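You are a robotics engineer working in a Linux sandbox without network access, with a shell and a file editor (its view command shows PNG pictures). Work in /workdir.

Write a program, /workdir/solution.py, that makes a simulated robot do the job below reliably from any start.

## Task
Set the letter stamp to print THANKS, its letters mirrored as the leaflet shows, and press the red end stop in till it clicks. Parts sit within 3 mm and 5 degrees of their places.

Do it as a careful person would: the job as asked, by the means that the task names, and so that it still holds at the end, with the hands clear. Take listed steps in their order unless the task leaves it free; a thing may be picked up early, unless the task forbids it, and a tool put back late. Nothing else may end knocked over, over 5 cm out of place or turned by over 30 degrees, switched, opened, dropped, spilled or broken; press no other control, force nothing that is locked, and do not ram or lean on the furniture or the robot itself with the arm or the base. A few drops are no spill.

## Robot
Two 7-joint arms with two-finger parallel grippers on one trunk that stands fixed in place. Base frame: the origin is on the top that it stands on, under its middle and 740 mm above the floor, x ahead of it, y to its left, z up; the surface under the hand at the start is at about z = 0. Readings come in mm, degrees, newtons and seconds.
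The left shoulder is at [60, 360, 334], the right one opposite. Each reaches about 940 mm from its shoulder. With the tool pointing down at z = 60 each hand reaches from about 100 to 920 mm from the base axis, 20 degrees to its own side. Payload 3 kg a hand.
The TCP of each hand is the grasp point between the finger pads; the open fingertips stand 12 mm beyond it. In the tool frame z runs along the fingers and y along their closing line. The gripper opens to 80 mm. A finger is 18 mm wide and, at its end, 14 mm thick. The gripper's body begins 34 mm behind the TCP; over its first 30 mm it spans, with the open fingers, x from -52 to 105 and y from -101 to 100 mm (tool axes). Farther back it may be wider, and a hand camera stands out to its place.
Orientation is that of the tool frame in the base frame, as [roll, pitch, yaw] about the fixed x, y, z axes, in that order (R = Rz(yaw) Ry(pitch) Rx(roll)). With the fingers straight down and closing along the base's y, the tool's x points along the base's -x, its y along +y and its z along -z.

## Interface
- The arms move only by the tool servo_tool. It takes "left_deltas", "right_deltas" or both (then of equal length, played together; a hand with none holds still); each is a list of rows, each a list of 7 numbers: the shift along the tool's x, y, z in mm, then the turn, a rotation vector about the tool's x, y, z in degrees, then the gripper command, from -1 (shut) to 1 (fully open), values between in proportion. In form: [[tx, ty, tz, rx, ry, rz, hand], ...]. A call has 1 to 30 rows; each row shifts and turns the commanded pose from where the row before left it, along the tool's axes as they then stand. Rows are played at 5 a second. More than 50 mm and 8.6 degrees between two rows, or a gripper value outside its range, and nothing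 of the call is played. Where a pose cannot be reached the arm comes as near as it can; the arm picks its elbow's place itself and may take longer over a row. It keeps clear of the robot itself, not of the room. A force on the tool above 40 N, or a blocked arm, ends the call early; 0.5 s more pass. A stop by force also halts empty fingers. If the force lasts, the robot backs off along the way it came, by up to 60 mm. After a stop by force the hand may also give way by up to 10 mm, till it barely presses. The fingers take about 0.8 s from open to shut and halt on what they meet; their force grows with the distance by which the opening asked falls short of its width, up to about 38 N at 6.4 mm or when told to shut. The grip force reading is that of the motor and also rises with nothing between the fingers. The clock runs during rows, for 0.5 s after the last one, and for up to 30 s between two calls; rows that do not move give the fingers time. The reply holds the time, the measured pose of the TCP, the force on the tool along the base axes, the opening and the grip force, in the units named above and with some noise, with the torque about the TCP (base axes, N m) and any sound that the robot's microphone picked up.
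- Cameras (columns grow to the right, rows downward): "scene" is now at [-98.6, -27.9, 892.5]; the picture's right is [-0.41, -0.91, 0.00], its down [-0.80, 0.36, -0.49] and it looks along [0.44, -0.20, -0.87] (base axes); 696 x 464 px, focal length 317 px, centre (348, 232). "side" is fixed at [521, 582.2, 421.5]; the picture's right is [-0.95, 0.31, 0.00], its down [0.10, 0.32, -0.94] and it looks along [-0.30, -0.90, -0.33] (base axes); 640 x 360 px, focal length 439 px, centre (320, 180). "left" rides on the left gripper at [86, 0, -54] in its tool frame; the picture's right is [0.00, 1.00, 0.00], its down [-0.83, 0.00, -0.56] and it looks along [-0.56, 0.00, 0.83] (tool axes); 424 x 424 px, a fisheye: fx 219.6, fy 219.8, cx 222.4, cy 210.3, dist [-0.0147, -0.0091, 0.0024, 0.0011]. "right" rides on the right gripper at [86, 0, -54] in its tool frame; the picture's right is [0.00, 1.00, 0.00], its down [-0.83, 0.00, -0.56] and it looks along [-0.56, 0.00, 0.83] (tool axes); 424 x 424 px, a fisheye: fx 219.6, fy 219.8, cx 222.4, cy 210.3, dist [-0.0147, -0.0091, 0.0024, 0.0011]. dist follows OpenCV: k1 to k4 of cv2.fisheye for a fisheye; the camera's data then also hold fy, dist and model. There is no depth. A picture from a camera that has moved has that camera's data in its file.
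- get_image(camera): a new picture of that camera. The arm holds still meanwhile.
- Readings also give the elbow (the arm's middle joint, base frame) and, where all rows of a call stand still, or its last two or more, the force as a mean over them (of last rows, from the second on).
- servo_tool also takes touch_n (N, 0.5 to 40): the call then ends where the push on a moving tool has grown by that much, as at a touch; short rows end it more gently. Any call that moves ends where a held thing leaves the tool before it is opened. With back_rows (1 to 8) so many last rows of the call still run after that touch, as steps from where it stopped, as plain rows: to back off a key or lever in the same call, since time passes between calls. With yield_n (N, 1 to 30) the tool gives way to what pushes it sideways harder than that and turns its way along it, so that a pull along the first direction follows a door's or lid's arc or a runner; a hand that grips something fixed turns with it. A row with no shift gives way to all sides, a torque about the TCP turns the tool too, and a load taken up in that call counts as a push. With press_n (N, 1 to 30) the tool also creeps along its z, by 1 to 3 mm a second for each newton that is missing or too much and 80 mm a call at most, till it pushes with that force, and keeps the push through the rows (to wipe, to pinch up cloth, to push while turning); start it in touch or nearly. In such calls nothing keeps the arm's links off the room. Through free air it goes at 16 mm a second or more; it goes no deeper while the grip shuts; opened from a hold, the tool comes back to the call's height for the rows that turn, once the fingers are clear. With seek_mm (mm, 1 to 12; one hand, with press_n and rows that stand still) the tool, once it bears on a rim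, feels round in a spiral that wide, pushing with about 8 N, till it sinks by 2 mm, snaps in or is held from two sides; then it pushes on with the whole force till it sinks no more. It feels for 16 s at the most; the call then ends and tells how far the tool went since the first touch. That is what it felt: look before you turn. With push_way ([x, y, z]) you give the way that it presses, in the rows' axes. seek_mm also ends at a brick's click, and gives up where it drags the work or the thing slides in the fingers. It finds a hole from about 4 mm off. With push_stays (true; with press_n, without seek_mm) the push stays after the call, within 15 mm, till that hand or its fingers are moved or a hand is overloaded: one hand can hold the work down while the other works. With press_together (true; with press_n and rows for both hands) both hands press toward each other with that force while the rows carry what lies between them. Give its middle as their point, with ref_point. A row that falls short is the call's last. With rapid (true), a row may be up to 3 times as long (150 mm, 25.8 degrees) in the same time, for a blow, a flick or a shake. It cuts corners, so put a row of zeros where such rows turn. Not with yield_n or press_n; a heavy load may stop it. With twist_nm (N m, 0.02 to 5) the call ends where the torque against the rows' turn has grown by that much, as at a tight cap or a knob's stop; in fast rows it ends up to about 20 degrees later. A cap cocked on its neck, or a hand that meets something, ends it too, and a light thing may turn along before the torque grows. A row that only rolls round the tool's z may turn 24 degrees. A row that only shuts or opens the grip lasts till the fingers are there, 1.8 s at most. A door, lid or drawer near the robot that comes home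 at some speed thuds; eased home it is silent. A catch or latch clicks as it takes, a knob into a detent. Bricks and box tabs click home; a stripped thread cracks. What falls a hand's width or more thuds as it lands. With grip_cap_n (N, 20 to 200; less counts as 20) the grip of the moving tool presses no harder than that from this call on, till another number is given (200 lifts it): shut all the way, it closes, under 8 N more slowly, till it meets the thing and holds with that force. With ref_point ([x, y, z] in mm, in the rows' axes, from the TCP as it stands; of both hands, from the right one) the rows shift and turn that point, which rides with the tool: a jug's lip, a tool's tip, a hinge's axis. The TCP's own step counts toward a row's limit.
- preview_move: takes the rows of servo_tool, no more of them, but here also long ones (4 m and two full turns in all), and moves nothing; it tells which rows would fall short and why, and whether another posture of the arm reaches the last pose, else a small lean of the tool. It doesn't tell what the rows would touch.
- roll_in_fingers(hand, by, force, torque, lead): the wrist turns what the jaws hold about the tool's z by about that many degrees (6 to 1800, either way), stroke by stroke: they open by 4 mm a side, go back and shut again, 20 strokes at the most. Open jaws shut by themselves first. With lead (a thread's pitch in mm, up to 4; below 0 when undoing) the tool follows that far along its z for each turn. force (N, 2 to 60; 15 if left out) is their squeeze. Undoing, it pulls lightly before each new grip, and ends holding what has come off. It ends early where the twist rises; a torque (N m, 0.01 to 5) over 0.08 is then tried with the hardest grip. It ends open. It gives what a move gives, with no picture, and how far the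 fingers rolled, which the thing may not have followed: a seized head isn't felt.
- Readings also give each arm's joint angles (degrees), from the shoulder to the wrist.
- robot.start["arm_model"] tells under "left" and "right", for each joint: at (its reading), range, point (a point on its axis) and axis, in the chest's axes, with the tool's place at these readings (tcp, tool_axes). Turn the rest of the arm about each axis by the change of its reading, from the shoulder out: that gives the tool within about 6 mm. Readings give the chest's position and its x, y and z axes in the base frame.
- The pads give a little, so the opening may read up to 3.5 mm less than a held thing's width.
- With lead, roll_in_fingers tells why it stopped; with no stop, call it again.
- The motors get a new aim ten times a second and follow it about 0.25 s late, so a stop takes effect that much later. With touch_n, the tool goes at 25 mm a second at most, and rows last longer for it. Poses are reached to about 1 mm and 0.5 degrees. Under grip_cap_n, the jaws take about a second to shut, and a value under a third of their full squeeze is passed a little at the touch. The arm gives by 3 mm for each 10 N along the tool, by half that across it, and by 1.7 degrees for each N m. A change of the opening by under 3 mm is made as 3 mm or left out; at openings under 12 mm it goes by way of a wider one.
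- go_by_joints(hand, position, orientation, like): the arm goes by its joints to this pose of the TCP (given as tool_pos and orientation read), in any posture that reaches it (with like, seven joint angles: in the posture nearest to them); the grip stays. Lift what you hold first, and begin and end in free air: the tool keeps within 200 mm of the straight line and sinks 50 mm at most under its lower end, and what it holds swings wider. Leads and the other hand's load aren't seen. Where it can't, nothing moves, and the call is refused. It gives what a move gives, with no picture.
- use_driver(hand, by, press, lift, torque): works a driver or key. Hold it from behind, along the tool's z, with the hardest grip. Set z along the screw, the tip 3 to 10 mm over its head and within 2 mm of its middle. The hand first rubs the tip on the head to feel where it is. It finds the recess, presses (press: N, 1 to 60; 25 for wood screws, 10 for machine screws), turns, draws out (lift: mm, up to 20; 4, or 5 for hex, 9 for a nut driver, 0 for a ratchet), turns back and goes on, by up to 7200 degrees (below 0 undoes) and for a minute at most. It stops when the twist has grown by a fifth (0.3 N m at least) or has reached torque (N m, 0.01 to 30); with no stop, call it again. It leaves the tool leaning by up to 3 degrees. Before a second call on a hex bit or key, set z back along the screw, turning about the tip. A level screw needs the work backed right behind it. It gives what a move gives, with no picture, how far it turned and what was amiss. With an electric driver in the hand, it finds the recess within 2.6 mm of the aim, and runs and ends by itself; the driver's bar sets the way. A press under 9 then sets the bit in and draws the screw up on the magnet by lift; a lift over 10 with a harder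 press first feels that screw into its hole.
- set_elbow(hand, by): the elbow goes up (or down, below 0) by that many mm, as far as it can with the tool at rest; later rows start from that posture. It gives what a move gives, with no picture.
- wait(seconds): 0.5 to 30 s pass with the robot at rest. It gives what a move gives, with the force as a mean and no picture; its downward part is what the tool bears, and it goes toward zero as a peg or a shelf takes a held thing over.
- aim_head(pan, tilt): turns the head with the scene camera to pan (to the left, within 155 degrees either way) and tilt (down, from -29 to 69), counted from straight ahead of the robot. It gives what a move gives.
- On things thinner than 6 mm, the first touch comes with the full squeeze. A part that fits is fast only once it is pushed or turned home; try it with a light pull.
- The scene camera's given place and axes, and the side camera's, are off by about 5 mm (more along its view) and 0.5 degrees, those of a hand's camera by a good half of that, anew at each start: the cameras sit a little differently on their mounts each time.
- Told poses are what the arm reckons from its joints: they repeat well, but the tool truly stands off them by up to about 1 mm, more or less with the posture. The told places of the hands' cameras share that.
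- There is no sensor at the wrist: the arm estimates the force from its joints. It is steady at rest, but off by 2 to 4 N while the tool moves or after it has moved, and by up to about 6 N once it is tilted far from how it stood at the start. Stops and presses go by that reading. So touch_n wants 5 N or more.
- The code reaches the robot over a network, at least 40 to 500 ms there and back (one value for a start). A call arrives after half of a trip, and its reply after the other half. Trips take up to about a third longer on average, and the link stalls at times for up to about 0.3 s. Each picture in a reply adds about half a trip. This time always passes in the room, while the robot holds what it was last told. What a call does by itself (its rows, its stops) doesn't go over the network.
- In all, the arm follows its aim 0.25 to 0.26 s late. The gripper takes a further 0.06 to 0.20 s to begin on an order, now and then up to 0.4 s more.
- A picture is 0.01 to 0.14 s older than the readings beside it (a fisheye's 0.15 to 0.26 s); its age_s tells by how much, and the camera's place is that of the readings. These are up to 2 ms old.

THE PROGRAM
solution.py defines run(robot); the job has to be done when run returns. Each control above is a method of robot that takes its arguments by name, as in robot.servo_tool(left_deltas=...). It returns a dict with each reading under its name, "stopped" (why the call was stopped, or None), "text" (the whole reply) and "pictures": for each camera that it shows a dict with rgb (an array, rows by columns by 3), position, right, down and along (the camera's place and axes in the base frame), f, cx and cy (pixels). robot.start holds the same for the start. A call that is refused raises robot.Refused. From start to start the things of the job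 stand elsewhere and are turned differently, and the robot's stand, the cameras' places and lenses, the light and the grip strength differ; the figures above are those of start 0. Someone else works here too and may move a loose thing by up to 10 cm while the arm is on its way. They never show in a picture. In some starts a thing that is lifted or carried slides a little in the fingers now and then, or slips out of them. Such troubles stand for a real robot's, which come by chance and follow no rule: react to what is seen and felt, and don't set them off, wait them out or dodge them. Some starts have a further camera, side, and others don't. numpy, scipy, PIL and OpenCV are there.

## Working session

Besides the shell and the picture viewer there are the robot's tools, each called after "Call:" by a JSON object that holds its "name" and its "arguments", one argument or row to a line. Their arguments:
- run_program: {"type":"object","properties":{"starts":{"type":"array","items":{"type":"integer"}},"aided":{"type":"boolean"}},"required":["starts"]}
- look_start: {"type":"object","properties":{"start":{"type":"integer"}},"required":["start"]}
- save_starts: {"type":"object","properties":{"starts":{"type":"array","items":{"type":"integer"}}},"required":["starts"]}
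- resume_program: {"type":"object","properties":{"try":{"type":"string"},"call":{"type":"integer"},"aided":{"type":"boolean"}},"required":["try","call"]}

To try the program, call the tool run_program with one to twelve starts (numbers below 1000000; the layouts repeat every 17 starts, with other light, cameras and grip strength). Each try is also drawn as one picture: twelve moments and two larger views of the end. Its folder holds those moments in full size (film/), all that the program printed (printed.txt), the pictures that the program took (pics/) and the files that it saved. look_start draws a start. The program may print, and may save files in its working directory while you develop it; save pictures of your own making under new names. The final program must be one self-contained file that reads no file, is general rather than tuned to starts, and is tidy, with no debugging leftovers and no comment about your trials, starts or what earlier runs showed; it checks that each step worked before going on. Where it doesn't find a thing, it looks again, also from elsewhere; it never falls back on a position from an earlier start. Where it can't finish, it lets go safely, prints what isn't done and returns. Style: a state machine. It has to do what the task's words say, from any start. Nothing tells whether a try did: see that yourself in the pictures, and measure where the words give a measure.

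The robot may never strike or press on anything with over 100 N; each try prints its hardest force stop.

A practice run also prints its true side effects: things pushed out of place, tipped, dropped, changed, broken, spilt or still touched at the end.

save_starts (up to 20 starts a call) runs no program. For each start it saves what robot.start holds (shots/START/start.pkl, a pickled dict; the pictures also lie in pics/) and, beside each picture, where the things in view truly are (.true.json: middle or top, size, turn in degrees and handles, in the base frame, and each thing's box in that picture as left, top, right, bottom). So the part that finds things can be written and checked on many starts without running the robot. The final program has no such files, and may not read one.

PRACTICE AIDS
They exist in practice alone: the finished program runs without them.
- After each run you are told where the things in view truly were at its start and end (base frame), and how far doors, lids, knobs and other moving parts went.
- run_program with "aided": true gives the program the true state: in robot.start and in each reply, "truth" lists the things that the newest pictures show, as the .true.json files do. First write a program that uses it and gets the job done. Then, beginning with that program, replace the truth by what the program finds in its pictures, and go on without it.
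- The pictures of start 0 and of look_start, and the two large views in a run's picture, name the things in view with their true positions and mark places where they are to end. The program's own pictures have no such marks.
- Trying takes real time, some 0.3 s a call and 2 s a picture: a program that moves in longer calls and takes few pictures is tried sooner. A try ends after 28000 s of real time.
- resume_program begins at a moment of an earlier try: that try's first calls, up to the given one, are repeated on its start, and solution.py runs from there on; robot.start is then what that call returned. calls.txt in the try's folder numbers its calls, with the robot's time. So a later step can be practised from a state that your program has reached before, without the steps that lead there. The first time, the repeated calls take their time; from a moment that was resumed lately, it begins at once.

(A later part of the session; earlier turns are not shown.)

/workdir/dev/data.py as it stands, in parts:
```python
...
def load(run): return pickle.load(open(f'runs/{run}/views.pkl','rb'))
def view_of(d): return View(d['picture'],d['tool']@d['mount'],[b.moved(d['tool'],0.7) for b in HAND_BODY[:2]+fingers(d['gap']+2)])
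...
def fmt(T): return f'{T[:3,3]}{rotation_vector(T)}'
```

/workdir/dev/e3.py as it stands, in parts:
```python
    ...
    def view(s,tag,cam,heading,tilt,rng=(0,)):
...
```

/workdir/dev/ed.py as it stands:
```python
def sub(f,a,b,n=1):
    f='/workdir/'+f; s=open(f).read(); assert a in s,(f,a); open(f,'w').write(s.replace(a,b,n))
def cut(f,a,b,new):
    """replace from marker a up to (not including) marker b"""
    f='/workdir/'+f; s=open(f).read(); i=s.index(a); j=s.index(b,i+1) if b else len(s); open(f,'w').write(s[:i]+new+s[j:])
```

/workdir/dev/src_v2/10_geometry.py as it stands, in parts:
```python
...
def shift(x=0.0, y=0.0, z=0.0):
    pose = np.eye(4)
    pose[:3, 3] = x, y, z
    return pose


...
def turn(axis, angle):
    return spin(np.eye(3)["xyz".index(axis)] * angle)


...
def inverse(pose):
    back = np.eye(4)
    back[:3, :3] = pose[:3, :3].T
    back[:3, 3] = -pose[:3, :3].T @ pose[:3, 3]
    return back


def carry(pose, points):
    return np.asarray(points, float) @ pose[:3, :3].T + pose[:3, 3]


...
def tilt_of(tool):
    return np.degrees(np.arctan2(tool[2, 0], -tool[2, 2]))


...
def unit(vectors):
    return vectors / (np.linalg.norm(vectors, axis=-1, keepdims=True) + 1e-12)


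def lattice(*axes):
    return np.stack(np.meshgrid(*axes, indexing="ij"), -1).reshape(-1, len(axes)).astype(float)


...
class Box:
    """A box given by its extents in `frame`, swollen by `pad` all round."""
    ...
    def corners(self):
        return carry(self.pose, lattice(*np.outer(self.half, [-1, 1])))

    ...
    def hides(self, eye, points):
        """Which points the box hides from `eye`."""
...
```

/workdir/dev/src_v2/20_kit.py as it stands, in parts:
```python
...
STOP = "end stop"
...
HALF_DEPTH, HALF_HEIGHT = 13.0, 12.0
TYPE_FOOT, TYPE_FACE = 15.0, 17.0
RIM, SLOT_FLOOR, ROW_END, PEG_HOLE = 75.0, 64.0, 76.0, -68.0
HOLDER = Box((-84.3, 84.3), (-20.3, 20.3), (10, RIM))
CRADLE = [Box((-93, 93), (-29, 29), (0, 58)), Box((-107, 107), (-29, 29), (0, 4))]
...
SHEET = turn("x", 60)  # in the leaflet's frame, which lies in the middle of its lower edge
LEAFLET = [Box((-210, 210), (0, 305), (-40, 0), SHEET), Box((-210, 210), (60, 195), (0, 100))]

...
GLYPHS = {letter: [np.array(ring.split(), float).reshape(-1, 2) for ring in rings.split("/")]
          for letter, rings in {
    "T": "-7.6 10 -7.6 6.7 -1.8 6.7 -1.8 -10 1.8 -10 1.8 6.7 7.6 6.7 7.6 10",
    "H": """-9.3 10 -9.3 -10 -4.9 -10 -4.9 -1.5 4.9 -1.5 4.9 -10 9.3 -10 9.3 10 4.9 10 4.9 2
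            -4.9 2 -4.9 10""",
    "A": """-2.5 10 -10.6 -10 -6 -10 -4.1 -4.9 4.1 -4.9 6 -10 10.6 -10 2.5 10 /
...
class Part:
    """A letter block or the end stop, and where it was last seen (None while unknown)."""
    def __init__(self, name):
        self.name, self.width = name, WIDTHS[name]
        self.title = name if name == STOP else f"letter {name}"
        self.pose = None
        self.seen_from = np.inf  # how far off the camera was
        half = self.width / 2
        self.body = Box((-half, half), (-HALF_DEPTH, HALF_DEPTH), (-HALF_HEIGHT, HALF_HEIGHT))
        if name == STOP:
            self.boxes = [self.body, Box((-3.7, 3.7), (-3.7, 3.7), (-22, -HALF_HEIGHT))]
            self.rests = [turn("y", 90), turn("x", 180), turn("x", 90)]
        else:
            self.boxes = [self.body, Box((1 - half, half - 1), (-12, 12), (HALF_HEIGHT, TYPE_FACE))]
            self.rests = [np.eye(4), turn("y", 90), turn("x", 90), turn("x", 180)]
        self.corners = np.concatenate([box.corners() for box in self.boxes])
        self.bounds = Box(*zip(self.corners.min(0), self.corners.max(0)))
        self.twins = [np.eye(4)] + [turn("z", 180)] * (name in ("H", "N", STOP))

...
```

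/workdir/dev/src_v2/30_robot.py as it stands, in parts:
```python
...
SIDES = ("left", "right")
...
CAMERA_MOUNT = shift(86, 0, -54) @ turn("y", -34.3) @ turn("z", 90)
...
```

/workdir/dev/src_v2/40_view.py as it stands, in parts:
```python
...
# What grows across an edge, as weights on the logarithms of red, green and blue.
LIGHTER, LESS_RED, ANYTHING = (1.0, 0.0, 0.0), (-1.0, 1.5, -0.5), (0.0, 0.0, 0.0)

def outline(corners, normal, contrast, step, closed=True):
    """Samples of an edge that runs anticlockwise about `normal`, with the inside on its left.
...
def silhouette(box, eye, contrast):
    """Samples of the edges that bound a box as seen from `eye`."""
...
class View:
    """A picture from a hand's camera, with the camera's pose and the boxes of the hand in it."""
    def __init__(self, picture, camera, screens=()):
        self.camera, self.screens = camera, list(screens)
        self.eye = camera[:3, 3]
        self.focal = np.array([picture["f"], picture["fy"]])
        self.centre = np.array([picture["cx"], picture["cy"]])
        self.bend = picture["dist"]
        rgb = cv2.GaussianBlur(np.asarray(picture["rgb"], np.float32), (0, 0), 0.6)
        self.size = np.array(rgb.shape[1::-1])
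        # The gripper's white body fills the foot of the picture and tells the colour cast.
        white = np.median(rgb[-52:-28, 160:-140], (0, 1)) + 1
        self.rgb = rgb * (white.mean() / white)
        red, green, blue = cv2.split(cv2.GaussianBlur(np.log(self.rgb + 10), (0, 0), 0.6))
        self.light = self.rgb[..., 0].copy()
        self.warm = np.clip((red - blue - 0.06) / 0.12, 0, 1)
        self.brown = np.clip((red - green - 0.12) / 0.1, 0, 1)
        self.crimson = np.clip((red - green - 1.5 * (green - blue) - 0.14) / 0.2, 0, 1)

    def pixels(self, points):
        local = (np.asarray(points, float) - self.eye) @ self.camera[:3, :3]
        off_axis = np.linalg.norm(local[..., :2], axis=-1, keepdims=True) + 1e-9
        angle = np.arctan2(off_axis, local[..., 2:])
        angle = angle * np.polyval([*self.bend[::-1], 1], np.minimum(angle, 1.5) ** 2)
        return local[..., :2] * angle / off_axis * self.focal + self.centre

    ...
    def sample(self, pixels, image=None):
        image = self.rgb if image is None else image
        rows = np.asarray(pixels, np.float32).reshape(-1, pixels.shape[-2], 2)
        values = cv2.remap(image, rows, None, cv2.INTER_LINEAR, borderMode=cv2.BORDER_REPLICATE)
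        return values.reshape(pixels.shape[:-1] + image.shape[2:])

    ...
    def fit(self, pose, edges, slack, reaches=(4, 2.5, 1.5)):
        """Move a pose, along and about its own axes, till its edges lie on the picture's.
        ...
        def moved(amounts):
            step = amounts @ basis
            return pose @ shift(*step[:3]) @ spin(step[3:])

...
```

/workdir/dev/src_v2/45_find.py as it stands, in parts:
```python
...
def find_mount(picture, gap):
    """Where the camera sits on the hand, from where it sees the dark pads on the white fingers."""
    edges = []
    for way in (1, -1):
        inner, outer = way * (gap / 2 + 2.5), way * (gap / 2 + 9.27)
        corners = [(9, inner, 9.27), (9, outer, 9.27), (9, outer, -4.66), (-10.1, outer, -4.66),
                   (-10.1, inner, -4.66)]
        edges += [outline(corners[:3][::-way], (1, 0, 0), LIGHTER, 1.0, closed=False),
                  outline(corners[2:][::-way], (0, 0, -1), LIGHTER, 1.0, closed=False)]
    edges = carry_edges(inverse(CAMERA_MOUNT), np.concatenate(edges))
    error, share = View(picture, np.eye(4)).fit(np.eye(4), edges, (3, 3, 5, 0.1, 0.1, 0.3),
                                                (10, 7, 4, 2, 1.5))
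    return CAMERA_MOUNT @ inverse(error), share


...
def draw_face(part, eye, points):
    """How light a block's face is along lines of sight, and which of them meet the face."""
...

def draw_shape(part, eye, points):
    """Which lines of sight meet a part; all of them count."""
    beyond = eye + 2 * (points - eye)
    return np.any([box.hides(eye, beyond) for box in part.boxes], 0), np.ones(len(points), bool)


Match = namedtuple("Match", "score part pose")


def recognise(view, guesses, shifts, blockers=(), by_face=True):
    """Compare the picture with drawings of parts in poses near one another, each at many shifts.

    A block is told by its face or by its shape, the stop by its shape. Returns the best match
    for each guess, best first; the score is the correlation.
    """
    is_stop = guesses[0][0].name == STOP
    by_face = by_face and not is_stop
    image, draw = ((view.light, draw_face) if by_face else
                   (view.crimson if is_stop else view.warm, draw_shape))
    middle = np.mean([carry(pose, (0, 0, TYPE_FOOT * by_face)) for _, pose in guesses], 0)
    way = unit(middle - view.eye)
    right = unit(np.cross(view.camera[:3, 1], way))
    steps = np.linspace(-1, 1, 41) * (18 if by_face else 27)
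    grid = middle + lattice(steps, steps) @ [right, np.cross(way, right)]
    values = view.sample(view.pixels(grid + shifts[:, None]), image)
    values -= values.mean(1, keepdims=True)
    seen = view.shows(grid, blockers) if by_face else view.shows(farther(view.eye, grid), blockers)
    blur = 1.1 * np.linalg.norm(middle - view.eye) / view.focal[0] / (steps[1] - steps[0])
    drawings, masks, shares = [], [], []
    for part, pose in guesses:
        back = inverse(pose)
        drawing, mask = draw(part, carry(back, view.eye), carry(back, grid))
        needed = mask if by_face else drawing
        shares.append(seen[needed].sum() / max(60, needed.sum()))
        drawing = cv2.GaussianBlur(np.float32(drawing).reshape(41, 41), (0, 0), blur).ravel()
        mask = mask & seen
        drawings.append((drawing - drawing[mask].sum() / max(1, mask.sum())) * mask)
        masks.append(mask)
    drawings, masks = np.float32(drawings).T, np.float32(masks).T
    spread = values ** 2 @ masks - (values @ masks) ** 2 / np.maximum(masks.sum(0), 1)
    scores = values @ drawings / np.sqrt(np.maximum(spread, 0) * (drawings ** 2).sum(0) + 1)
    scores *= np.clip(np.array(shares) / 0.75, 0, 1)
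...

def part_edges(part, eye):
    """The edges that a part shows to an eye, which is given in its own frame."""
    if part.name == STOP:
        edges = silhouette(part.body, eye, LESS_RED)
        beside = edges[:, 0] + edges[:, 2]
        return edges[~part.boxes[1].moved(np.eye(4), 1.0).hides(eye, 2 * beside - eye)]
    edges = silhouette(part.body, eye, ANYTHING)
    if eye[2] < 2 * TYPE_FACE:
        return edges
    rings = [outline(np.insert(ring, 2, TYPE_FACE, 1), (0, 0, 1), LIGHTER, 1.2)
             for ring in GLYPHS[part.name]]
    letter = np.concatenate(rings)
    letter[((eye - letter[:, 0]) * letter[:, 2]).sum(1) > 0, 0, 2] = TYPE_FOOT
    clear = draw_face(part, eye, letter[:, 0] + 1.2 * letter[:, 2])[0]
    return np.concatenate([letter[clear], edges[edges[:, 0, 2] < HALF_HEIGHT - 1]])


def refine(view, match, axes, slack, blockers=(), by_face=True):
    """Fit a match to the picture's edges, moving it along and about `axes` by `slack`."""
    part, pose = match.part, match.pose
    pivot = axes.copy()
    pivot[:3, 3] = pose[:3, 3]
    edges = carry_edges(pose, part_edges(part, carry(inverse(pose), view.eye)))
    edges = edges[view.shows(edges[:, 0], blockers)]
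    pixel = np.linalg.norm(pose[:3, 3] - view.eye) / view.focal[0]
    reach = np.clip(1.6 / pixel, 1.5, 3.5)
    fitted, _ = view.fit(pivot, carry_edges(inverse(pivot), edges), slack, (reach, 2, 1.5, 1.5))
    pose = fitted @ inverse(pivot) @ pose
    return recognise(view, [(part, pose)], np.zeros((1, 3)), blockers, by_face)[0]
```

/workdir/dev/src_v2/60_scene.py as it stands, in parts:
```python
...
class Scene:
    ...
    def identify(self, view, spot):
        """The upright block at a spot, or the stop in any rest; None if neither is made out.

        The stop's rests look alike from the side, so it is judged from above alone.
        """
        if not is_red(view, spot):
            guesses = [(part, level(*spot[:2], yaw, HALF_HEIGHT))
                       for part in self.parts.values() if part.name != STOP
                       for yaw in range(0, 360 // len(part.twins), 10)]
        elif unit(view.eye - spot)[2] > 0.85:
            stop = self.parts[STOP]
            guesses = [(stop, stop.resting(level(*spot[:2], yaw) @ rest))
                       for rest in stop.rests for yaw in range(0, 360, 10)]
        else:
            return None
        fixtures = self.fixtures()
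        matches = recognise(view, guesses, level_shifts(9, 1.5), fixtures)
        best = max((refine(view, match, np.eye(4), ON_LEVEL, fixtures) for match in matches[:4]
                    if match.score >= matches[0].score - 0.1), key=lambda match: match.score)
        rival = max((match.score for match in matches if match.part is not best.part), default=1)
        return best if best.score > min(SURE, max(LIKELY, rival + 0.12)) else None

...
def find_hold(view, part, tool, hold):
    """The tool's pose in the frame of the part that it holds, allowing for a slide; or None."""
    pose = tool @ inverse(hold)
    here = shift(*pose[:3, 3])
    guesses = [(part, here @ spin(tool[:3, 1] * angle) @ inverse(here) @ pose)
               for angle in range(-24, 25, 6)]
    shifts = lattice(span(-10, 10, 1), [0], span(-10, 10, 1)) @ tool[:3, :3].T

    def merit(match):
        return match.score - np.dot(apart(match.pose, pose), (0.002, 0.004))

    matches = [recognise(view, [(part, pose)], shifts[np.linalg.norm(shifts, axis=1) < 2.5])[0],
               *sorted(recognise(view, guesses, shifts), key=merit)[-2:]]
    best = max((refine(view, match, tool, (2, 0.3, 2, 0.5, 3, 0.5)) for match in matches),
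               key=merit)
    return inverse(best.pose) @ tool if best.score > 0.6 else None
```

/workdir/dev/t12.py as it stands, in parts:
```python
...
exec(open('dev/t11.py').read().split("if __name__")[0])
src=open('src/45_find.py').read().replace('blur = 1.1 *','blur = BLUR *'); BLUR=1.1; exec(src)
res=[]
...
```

View /workdir/v/a.png

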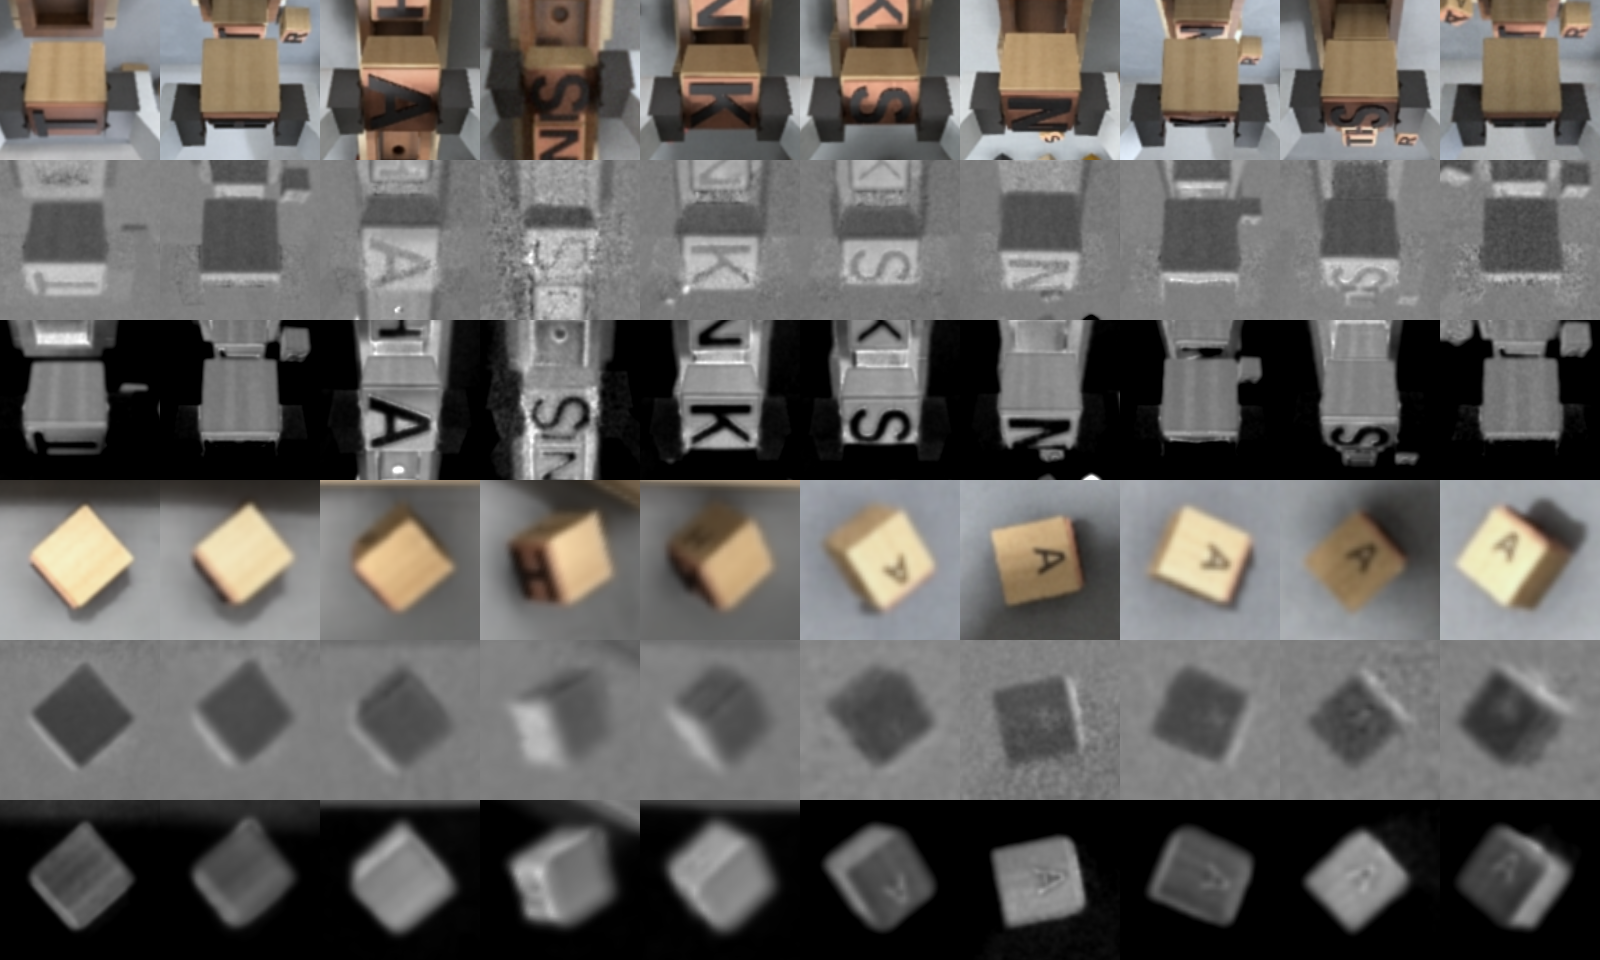

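```bash
cd /workdir && python3 - <<'E'
exec(open('/workdir/dev/ed.py').read())
sub('src/20_kit.py','''        if name == STOP:
            self.boxes = [self.body, Box((-3.7, 3.7), (-3.7, 3.7), (-22, -HALF_HEIGHT))]
            self.rests = [turn("y", 90), turn("x", 180), turn("x", 90)]
        else:
            self.boxes = [self.body, Box((1 - half, half - 1), (-12, 12), (HALF_HEIGHT, TYPE_FACE))]
            self.rests = [np.eye(4), turn("y", 90), turn("x", 90), turn("x", 180)]
        self.corners = np.concatenate([box.corners() for box in self.boxes])
''','''        if name == STOP:
            self.extra = Box((-3.7, 3.7), (-3.7, 3.7), (-22, -HALF_HEIGHT))  # the peg
            ends = self.extra.corners()
        else:
            self.extra = Box((0.7 - half, half - 0.7), (-12.3, 12.3), (HALF_HEIGHT, TYPE_FOOT))
            ends = lattice((2 - half, half - 2), (-10, 10), [TYPE_FACE])
        self.corners = np.concatenate([self.body.corners(), ends])
''')
sub('src/20_kit.py','''LEAFLET = [''','''LEAFLET = [''')
sub('src/20_kit.py','''HOLDER = Box(''','''FALLEN = (turn("y", 90), turn("x", 90), turn("x", 180))  # how a part may lie, unless upright
HOLDER = Box(''')
sub('src/40_view.py','''        self.brown = ''','''        self.hue = np.clip(red - 2 * green + blue, -0.2, 0.2)  # low on wood, high on rubber
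        self.brown = ''')
sub('src/40_view.py','''LIGHTER, LESS_RED, ANYTHING = (1.0, 0.0, 0.0), (-1.0, 1.5, -0.5), (0.0, 0.0, 0.0)''','''LIGHTER, ANYTHING = (1.0, 0.0, 0.0), (0.0, 0.0, 0.0)
LESS_RED, LESS_YELLOW = (-1.0, 1.5, -0.5), (1.0, -2.0, 1.0)''')
cut('src/45_find.py','def draw_shape(','Match = ','''def draw_shape(part, eye, points):
    """The hue that a part shows along lines of sight, and which of them pass near it."""
    beyond = eye + 2 * (points - eye)
    body, extra, near = (box.hides(eye, beyond) for box in (
        part.body, part.extra, part.bounds.moved(np.eye(4), 8 if part.name == STOP else 3)))
    if part.name == STOP:
        return body | extra, near
    rubber = extra & (~body | (eye[2] > HALF_HEIGHT))
    return np.where(rubber, 0.8, -1.0 * body) * draw_face(part, eye, points)[0], near


''')
sub('src/45_find.py','(view.crimson if is_stop else view.warm, draw_shape))','(view.crimson if is_stop else view.hue, draw_shape))')
sub('src/45_find.py','needed = mask if by_face else drawing\n','needed = mask if by_face else drawing != 0\n')
cut('src/45_find.py','def part_edges(','def refine(','''def part_edges(part, eye):
    """The edges that a part shows to an eye, which is given in its own frame."""
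    edges = silhouette(part.body, eye, LESS_RED if part.name == STOP else ANYTHING)
    beside = edges[:, 0] + edges[:, 2]
    if part.name == STOP:
        return edges[~part.extra.moved(np.eye(4), 1.0).hides(eye, 2 * beside - eye)]
    edges = [edges[edges[:, 0, 2] < HALF_HEIGHT - 1]]
    seam = outline(part.body.corners()[[1, 5, 7, 3]], (0, 0, 1), LESS_YELLOW, 1.5)
    facing = (unit(eye - seam[:, 0]) * seam[:, 2]).sum(1) > 0.25
    seam[:, 2] = 0, 0, 1
    edges.append(seam[facing])
    if unit(eye - (0, 0, TYPE_FACE))[2] > 0.25:
        letter = np.concatenate([outline(np.insert(ring, 2, TYPE_FACE, 1), (0, 0, 1), LIGHTER, 1.2)
                                 for ring in GLYPHS[part.name]])
        letter[((eye - letter[:, 0]) * letter[:, 2]).sum(1) > 0, 0, 2] = TYPE_FOOT
        edges.append(letter[draw_face(part, eye, letter[:, 0] + 1.2 * letter[:, 2])[0]])
    return np.concatenate(edges)


''')
sub('src/45_find.py','''    error, share = View(picture, np.eye(4)).fit(np.eye(4), edges, (3, 3, 5, 0.1, 0.1, 0.3),
                                                (10, 7, 4, 2, 1.5))
''','''    view, slack = View(picture, np.eye(4)), (3, 3, 5, 0.1, 0.1, 0.3)
    guess, _ = max((view.fit(shift(*offset), edges, slack, (7, 4, 2))
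                    for offset in lattice((0, -5, 5), (0, -5, 5), (0, -5, 5))),
                   key=lambda fitted: fitted[1])
    error, share = view.fit(shift(*guess[:3, 3]), edges, slack)
''')
sub('src/60_scene.py','for rest in stop.rests for','for rest in FALLEN for')
cut('src/60_scene.py','    matches = [recognise(view, [(part, pose)], shifts[np',None,'''    near = shifts[np.linalg.norm(shifts, axis=1) < 2.5]
    matches = [recognise(view, [(part, pose)], near, by_face=False)[0],
               *sorted(recognise(view, guesses, shifts, by_face=False), key=merit)[-2:]]
    best = max((refine(view, match, tool, (2, 0.3, 2, 0.5, 3, 0.5), by_face=False)
                for match in matches), key=merit)
    return inverse(best.pose) @ tool if best.score > 0.6 else None


''')
E
grep -n "boxes\[1\]\|\.rests\|part.boxes" src/*.py
cat > dev/t18.py <<'E'
exec(open('dev/data.py').read())
import time
r0=refine
def refine(*a,**k):
    m=r0(*a,**k); L.append(f'{a[1].score:.2f}>{m.score:.2f}'); return m
for r in sorted(glob.glob('runs/010*')):
    V=load(r[5:]); n=0
    for i,d in enumerate(V):
        if d['state']!='aim' or n>9: continue
        n+=1
        if r.endswith('207'): d['mount']=find_mount(V[2]['picture'],80)[0]
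        L=[]; h=find_hold(view_of(d),Part(d['part']),d['tool'],d['hold'])
        print(r[-3:],i,d['part'][0],f"t{tilt_of(d['tool']):.0f}",*L,None if h is None else fmt(d['hold']@inverse(h)))
E
time python3 dev/t18.py
```

```text
200 6 T t36 0.86>0.87 0.86>0.87 0.91>0.87 [ 0.52 -0.08 -1.88][-0.35 -1.12 -0.23]
201 6 T t0 0.92>0.93 0.92>0.93 0.95>0.92 [ 0.04  0.02 -0.51][0.03 3.16 0.08]
201 9 H t0 0.87>0.83 0.85>0.87 0.87>0.83 [ 0.3   0.08 -0.34][ 0.22  4.45 -0.21]
201 12 A t-0 0.85>0.88 0.85>0.88 0.89>0.89 [ 0.85 -0.02  0.21][-0.14 -6.33 -0.06]
201 15 N t-0 0.84>0.83 0.84>0.83 0.84>0.83 [-0.05  0.07 -0.09][-0.15  4.45  0.04]
201 19 K t12 0.81>0.81 0.81>0.82 0.85>0.81 [-0.89  0.   -1.64][-0.08 -0.55 -0.08]
201 24 S t-12 0.91>0.89 0.91>0.90 0.93>0.92 [ 0.28 -0.02 -0.45][0.16 8.29 0.05]
201 28 e t80 1.00>0.98 0.99>0.98 1.00>0.98 [ 1.45  0.09 -1.86][-0.07  0.55 -0.  ]
202 6 T t0 0.93>0.95 0.93>0.95 0.96>0.94 [ 1.76  0.16 -1.16][-0.18  4.62  0.09]
202 9 H t-24 0.90>0.90 0.90>0.91 0.93>0.86 [0.89 0.06 2.06][ 0.1  -0.92 -0.02]
202 12 H t-0 0.85>0.84 0.84>0.84 0.85>0.84 [0.14 0.09 0.29][ 0.05  5.55 -0.11]
202 15 A t24 0.85>0.86 0.85>0.86 0.88>0.87 [-0.45  0.08 -1.05][-0.06 -1.93 -0.05]
202 17 A t0 0.90>0.93 0.90>0.93 0.93>0.93 [-0.34 -0.04 -0.27][-0.09 -5.36  0.04]
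202 20 N t-0 0.85>0.82 0.86>0.82 0.85>0.82 [ 0.84 -0.06 -0.56][-0.15  0.74  0.06]
202 24 K t24 0.87>0.83 0.87>0.83 0.91>0.89 [ 0.92 -0.08 -2.09][-0.11  3.55  0.08]
202 27 S t-12 0.82>0.82 0.91>0.91 0.90>0.87 [-2.99  0.09 -3.12][  0.11 -18.03   0.1 ]
202 31 e t80 0.99>0.99 1.00>0.98 0.99>0.99 [ 1.14  0.08 -1.98][ 0.04  0.12 -0.07]
203 6 T t36 0.88>0.90 0.88>0.90 0.91>0.90 [ 0.47 -0.05 -1.46][-0.18  0.74  0.05]
203 11 H t12 0.86>0.82 0.86>0.82 0.88>0.81 [ 0.56 -0.06 -0.83][ 0.22  0.5  -0.12]
203 15 A t12 0.89>0.83 0.89>0.84 0.91>0.85 [-0.3  -0.02 -0.31][-0.11 -1.06 -0.02]
203 18 N t36 0.83>0.80 0.82>0.80 0.83>0.80 [-0.63 -0.12 -1.43][ 0.23 -1.26 -0.04]
203 21 K t-12 0.91>0.90 0.90>0.89 0.91>0.90 [ 0.57  0.05 -0.04][ 0.12  5.57 -0.09]
203 24 S t0 0.84>0.84 0.85>0.84 0.84>0.84 [ 1.08 -0.09 -0.81][0.03 6.46 0.07]
203 27 e t72 0.99>0.98 0.99>0.99 0.99>0.98 [ 1.16  0.15 -2.98][0.   1.71 0.  ]
204 7 T t0 0.89>0.90 0.89>0.90 0.91>0.89 [-0.41 -0.08 -0.19][-0.1  -5.08 -0.18]
204 10 H t-12 0.84>0.84 0.86>0.82 0.84>0.85 [-0.86  0.02  0.94][0.   6.99 0.01]
204 14 A t12 0.84>0.88 0.91>0.88 0.91>0.88 [ 0.74  0.05 -0.03][-0.05  1.15 -0.01]
204 18 N t12 0.82>0.78 0.85>0.84 0.89>0.88 [ 1.75  0.02 -4.76][-0.2  12.18  0.13]
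204 21 K t-0 0.86>0.85 0.87>0.87 0.86>0.85 [ 0.47  0.08 -0.34][ 0.01  4.91 -0.02]
204 24 S t12 0.83>0.86 0.83>0.86 0.86>0.86 [ 1.76  0.16 -1.2 ][-0.23  4.66 -0.02]
204 27 e t72 0.98>0.98 0.98>0.98 0.98>0.98 [ 0.66 -0.06 -2.88][-0.05  0.2   0.03]
205 6 T t0 0.89>0.89 0.89>0.89 0.91>0.90 [ 2.11  0.02 -2.33][-0.1  10.69  0.03]
205 10 H t-12 0.83>0.75 0.82>0.75 0.83>0.75 [ 0.24 -0.18 -1.66][0.26 2.16 0.07]
205 13 A t12 0.86>0.84 0.86>0.84 0.89>0.84 [ 0.09 -0.13  0.24][-0.03  1.55  0.07]
205 18 N t24 0.76>0.75 0.76>0.75 0.80>0.75 [-0.99  0.09 -3.75][-0.09  1.41  0.06]
205 23 K t24 0.80>0.75 0.81>0.75 0.88>0.79 [-1.29  0.   -2.62][-0.22 -0.44 -0.2 ]
205 26 S t36 0.75>0.76 0.79>0.77 0.84>0.78 [ 1.79  0.03 -9.12][ 0.1   3.01 -0.03]
205 28 S t0 0.85>0.84 0.86>0.84 0.85>0.84 [ 1.45 -0.09 -0.57][-0.32  5.82  0.14]
205 31 e t80 0.99>0.96 0.99>0.97 0.99>0.96 [-1.59  0.07  2.05][-0.02 -2.32  0.05]
205 32 e t78 0.99>0.99 0.99>0.98 0.99>0.99 [ 0.81  0.36 -1.16][ 0.13  0.52 -0.05]
205 33 e t78 0.99>0.98 0.99>0.97 0.99>0.99 [ 0.33  0.26 -0.58][-0.05  0.   -0.08]
206 6 T t12 0.89>0.92 0.90>0.95 0.95>0.95 [ 2.52  0.09 -2.5 ][-0.27  6.05  0.02]
206 9 H t-0 0.90>0.89 0.90>0.88 0.91>0.89 [-0.83 -0.1   0.31][ 0.08 -5.88 -0.01]
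206 12 A t24 0.86>0.85 0.88>0.86 0.86>0.85 [-0.11 -0.1  -0.06][-0.2   0.44 -0.  ]
206 15 N t-0 0.81>0.85 0.82>0.82 0.85>0.85 [1.05 0.11 0.07][ 0.14  5.22 -0.24]
206 19 K t24 0.78>0.82 0.81>0.81 0.88>0.81 [-1.71 -0.03 -0.95][ 0.04 -0.56 -0.09]
206 21 K t-0 0.86>0.89 0.88>0.87 0.87>0.87 [-1.58  0.02 -0.11][ 0.08 -5.2   0.01]
206 24 S t24 0.81>0.86 0.83>0.85 0.89>0.85 [-1.27 -0.08  0.36][ 0.02 -1.04 -0.  ]
206 28 e t80 0.98>0.98 0.99>0.98 0.98>0.98 [ 0.54  0.24 -1.5 ][ 0.08 -1.21 -0.05]
206 29 e t79 0.99>0.98 0.98>0.96 0.99>0.98 [-0.39 -0.47  0.85][ 0.17 -0.84  0.09]
206 30 e t78 0.98>0.98 0.98>0.98 0.98>0.98 [ 0.56  0.01 -1.26][ 0.12  0.74 -0.03]
207 6 T t0 0.92>0.94 0.95>0.93 0.92>0.93 [ 2.98  0.05 -0.82][-0.2   5.42  0.17]
207 8 T t0 0.93>0.94 0.95>0.93 0.93>0.94 [ 3.24  0.06 -1.13][-0.07  5.52  0.05]
207 9 T t-5 0.93>0.94 0.95>0.94 0.93>0.94 [ 2.98 -0.07 -2.44][-0.4   4.29  0.19]
207 10 T t-12 0.92>0.91 0.90>0.91 0.92>0.91 [ 3.26 -0.07 -2.1 ][-0.42 -1.43  0.11]
207 12 T t0 0.89>0.94 0.92>0.93 0.95>0.93 [ 3.69  0.04 -0.72][-0.09  4.73  0.09]
207 14 T t-0 0.91>0.94 0.93>0.94 0.95>0.94 [ 3.43  0.06 -0.84][-0.18  4.87  0.09]
207 15 T t-12 0.91>0.92 0.90>0.91 0.92>0.91 [ 7.38 -0.22 -2.52][-0.45 -2.09  0.2 ]
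207 16 T t-15 0.90>0.91 0.90>0.91 0.93>0.91 [ 5.62 -0.24 -3.11][-0.22 -1.2   0.16]
207 18 T t-0 0.89>0.94 0.93>0.94 0.96>0.93 [ 3.69  0.08 -0.51][-0.02  4.17  0.04]
207 20 T t-0 0.91>0.94 0.95>0.93 0.93>0.94 [ 3.25  0.01 -0.46][-0.04  3.97  0.08]
208 8 T t-0 0.93>0.94 0.95>0.93 0.93>0.94 [ 2.14  0.13 -1.89][-0.19  6.62  0.14]
208 12 H t0 0.87>0.88 0.87>0.88 0.87>0.88 [ 0.79 -0.03 -0.91][0.23 4.56 0.01]
208 16 A t-0 0.87>0.89 0.88>0.88 0.87>0.88 [ 0.23 -0.08 -0.57][-0.14  5.24 -0.01]
208 19 N t0 0.86>0.86 0.86>0.82 0.86>0.86 [ 0.12 -0.04 -0.13][-0.24  6.47  0.12]
208 22 K t-12 0.94>0.91 0.92>0.92 0.94>0.91 [-0.21 -0.06 -0.01][0.04 6.61 0.15]
208 25 S t24 0.86>0.87 0.86>0.87 0.91>0.81 [ 2.24  0.11 -3.2 ][-0.32  5.5   0.06]
208 29 e t80 0.99>0.98 0.98>0.97 0.99>0.98 [ 0.05 -0.27  1.44][-0.1  -1.79  0.05]
208 30 e t78 0.99>0.99 0.99>0.97 0.99>0.99 [ 0.64 -0.27 -1.75][ 0.1   0.7  -0.02]
209 8 T t24 0.90>0.90 0.91>0.92 0.90>0.92 [-0.58  0.06 -1.69][-0.13 -1.93  0.07]
209 12 H t-0 0.85>0.83 0.84>0.83 0.85>0.83 [ 0.86 -0.02 -0.18][-0.11  6.51  0.05]
209 15 A t12 0.90>0.86 0.92>0.92 0.90>0.86 [-0.64 -0.05 -1.33][ 0.04 -4.1  -0.01]
209 18 N t-0 0.90>0.87 0.91>0.90 0.90>0.87 [-0.14 -0.02 -0.36][ 0.27 -4.9   0.23]
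209 21 N t0 0.89>0.86 0.91>0.90 0.90>0.90 [ 0.12 -0.02  0.62][ 0.04 -6.13  0.05]
209 24 K t-24 0.90>0.92 0.91>0.90 0.93>0.87 [-2.11 -0.22  0.65][-0.05  5.09  0.09]
209 27 S t-0 0.87>0.87 0.88>0.87 0.87>0.86 [ 2.17  0.19 -1.26][-0.02  4.7  -0.03]
209 31 e t72 0.98>0.97 0.99>0.99 0.98>0.97 [ 0.94  0.06 -2.84][ 0.02  0.01 -0.02]
210 6 T t-0 0.87>0.87 0.92>0.91 0.93>0.93 [ 2.01  0.03 -1.59][-0.01  5.89 -0.03]
210 9 H t-0 0.85>0.84 0.85>0.83 0.85>0.84 [ 1.88 -0.14 -0.53][0.05 6.68 0.03]
211 9 T t-0 0.89>0.91 0.89>0.91 0.92>0.90 [-0.74  0.03 -0.25][ 0.1  -4.47 -0.06]
211 12 H t-24 0.86>0.86 0.90>0.90 0.90>0.83 [ 0.56 -0.07  3.12][ 0.04 -5.48  0.03]
211 15 A t12 0.87>0.90 0.87>0.90 0.91>0.90 [ 0.29 -0.02 -0.3 ][0.02 1.31 0.06]
211 18 N t0 0.86>0.84 0.84>0.84 0.86>0.84 [ 0.55 -0.03 -0.2 ][-0.14  4.81  0.11]
211 21 K t12 0.84>0.84 0.84>0.84 0.87>0.86 [ 0.75 -0.06 -1.09][ 0.05  3.76 -0.01]
211 24 S t24 0.87>0.85 0.88>0.86 0.87>0.85 [-0.79  0.01 -1.48][-0.03 -2.66  0.  ]
211 28 e t72 0.97>0.95 0.98>0.98 0.97>0.95 [ 1.57  0.19 -5.22][ 0.07  3.17 -0.07]
real	0m13.132s
user	0m21.347s
sys	0m0.876s
```

```bash
cd /workdir && cat > dev/t19.py <<'E'
exec(open('dev/data.py').read())
import time
t=time.time()
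for k in range(17):
    st=pickle.load(open(f'shots/{k}/start.pkl','rb'))
    print(k,[ (fmt(inverse(CAMERA_MOUNT)@m)[:20],round(s,2)) for m,s in (find_mount(st['pictures'][s],80) for s in SIDES)])
print((time.time()-t)/34)
for d in load('010_start207')[:5]:
    m,s=find_mount(d['picture'],d['gap']); print(d['gap'],fmt(inverse(CAMERA_MOUNT)@m),s)
E
python3 dev/t19.py
```

```text
0 [('[0.23 0.99 0.68][ 0.', 1.0), ('[0.57 1.22 0.52][-0.', 0.98)]
1 [('[0.56 3.1  2.5 ][ 0.', 1.0), ('[ 2.09 -1.67 -1.14][', 1.0)]
2 [('[-0.74 -1.46  0.66][', 0.99), ('[ 5.2  -0.38 -2.75][', 1.0)]
3 [('[-0.71  2.56  1.51][', 1.0), ('[ 1.64 -0.17  2.84][', 1.0)]
4 [('[-1.36  0.12 -1.57][', 0.99), ('[ 3.02  1.44 -3.48][', 1.0)]
5 [('[ 0.16 -1.3  -5.29][', 1.0), ('[-1.7   0.38 -0.77][', 1.0)]
6 [('[ 0.65  2.4  -6.55][', 1.0), ('[ 1.93 -1.54  3.49][', 1.0)]
7 [('[-0.69  1.1   4.44][', 1.0), ('[2.02 1.05 2.27][-0.', 1.0)]
8 [('[ 0.58 -1.68 -6.22][', 1.0), ('[-1.41  1.69 -4.49][', 1.0)]
9 [('[0.13 1.99 3.61][ 0.', 1.0), ('[ 0.57  4.3  -2.93][', 1.0)]
10 [('[-2.08  2.04  3.46][', 1.0), ('[ 0.22 -2.11 -0.43][', 0.99)]
11 [('[-0.09 -0.87  2.87][', 0.99), ('[ 1.63 -0.7   1.91][', 1.0)]
12 [('[ 4.52 -0.76 -3.69][', 1.0), ('[-1.37 -1.62  0.97][', 1.0)]
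13 [('[-1.39  0.85  3.16][', 1.0), ('[ 0.03 -0.88 -5.54][', 1.0)]
14 [('[ 2.    0.19 -4.78][', 1.0), ('[-1.97 -0.42  0.61][', 0.99)]
15 [('[-0.49 -0.6   3.34][', 1.0), ('[ 1.9  -1.54 -0.19][', 1.0)]
16 [('[ 1.16 -2.36  4.95][', 1.0), ('[ 1.84 -1.54  6.4 ][', 1.0)]
0.09934623101178337
80.0 [-4.61  1.33  5.79][-0.   -0.01 -0.22] 1.0
80.0 [-4.64  1.33  5.81][-0.   -0.01 -0.24] 1.0
80.0 [-4.6   1.34  5.79][ 0.   -0.01 -0.22] 0.9772727272727273
80.0 [-4.59  1.32  5.82][-0.   -0.01 -0.18] 0.9659090909090909
80.0 [-4.59  1.28  5.83][-0.   -0.01 -0.18] 0.9772727272727273
```

```bash
cd /workdir && cat > dev/t20.py <<'E'
exec(open('dev/data.py').read())
rows=[]
for r in sorted(glob.glob('runs/010*')):
    if r.endswith('207'): continue
    V=load(r[5:])
    for i,d in enumerate(V):
        if d['state']!='aim' or d['part']==STOP: continue
        part=Part(d['part']); v=view_of(d); pose=d['tool']@inverse(d['hold'])
        eye=carry(inverse(pose),v.eye); s=np.sign(eye[0]); half=part.width/2
        # profile of hue and luminance over elevation angle, expressed as z on the near face
        zs=np.arange(-18,24,0.1); pts=np.stack([np.stack([0*zs+s*half,0*zs+y,zs],-1) for y in (-8,-4,0,4,8)])
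        px=v.pixels(carry(pose,pts)); hue=v.sample(px,v.hue).mean(0)
        k=np.argmax((zs>6)&(hue>-0.05)); seam=zs[k]
        k2=len(zs)-1-np.argmax(((zs<0)&(hue>-0.1))[::-1]); foot=zs[k2]
        slope=(eye[2]-12)/(abs(eye[0])-half)
        rows.append((slope,seam,foot,(eye[2]+12)/(abs(eye[0])-half)))
rows=np.array(sorted(rows))
for a in rows: print(a,end=' ')
E
python3 dev/t20.py
```

```text
[  0.17  13.9  -11.2    0.44] [  0.18  13.6  -11.     0.45] [  0.19  14.1  -10.5    0.46] [  0.41  13.5  -10.7    0.67] [  0.42  14.4  -10.1    0.7 ] [  0.43  13.7  -10.7    0.7 ] [  0.44  13.9  -10.7    0.74] [  0.44  13.9  -10.6    0.72] [  0.49  12.3  -12.5    0.78] [ 0.69 13.8  23.9   1.  ] [  0.7   14.2  -10.6    1.01] [  0.7  13.5 -10.7   1. ] [  0.7   14.2  -10.6    1.01] [ 0.7  13.9  23.9   1.01] [ 0.7  14.   23.9   1.02] [ 0.7  14.3  -9.9   1.03] [  0.71  14.   -14.9    1.04] [  0.71  14.   -10.3    1.02] [  0.72  14.4  -13.6    1.05] [  0.72  13.5  -15.7    1.04] [  0.73  13.7  -15.9    1.04] [ 0.73 14.5  23.9   1.07] [  0.73  14.2  -10.5    1.07] [ 0.73 13.6  23.9   1.05] [  0.74  13.5  -11.1    1.07] [ 0.74 14.1  23.9   1.08] [ 0.74 14.   23.9   1.06] [  0.74  13.7  -11.4    1.06] [ 0.74 13.7  23.9   1.07] [  0.74  14.1  -10.9    1.09] [  0.75  14.7  -13.6    1.06] [  0.75  14.3  -10.9    1.07] [ 0.75 15.3  -9.6   1.08] [ 0.75 15.   23.9   1.08] [  0.75  14.5  -10.4    1.06] [ 0.76 15.2  -9.5   1.08] [ 0.76 15.3  23.9   1.08] [  1.06  14.6  -14.5    1.42] [ 1.1  13.7  23.9   1.47] [ 1.12 15.   -9.9   1.5 ] [  1.17  15.   -13.8    1.56] [ 1.18 13.9  -0.4   1.56] [  1.18  14.1  -14.     1.58] [  1.2   14.5  -14.3    1.59] [  1.21  15.4  -13.5    1.61] [  1.22  13.4  -10.7    1.63] [ 1.23 14.6  -3.1   1.63] [  1.3   15.   -15.     1.72] [  1.75  14.8  -14.1    2.23] [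  1.84  14.1  -10.2    2.37] [  1.95  14.3  -10.1    2.48] [  1.99  14.4  -10.3    2.55] [  2.09  14.2  -10.5    2.68] [ 2.12 15.2  -0.1   2.73] [ 2.15 17.9  -4.4   2.74] [ 2.15 15.1  -7.9   2.73] [ 2.21 18.4  -0.1   2.81] [ 2.25 12.1  -8.9   2.86] [ 3.29 15.3  -6.7   4.09] [  3.56  15.7  -11.3    4.42] [  4.94  11.7  -13.5    6.14] [ 5.14 17.8  -0.1   6.43] 
```

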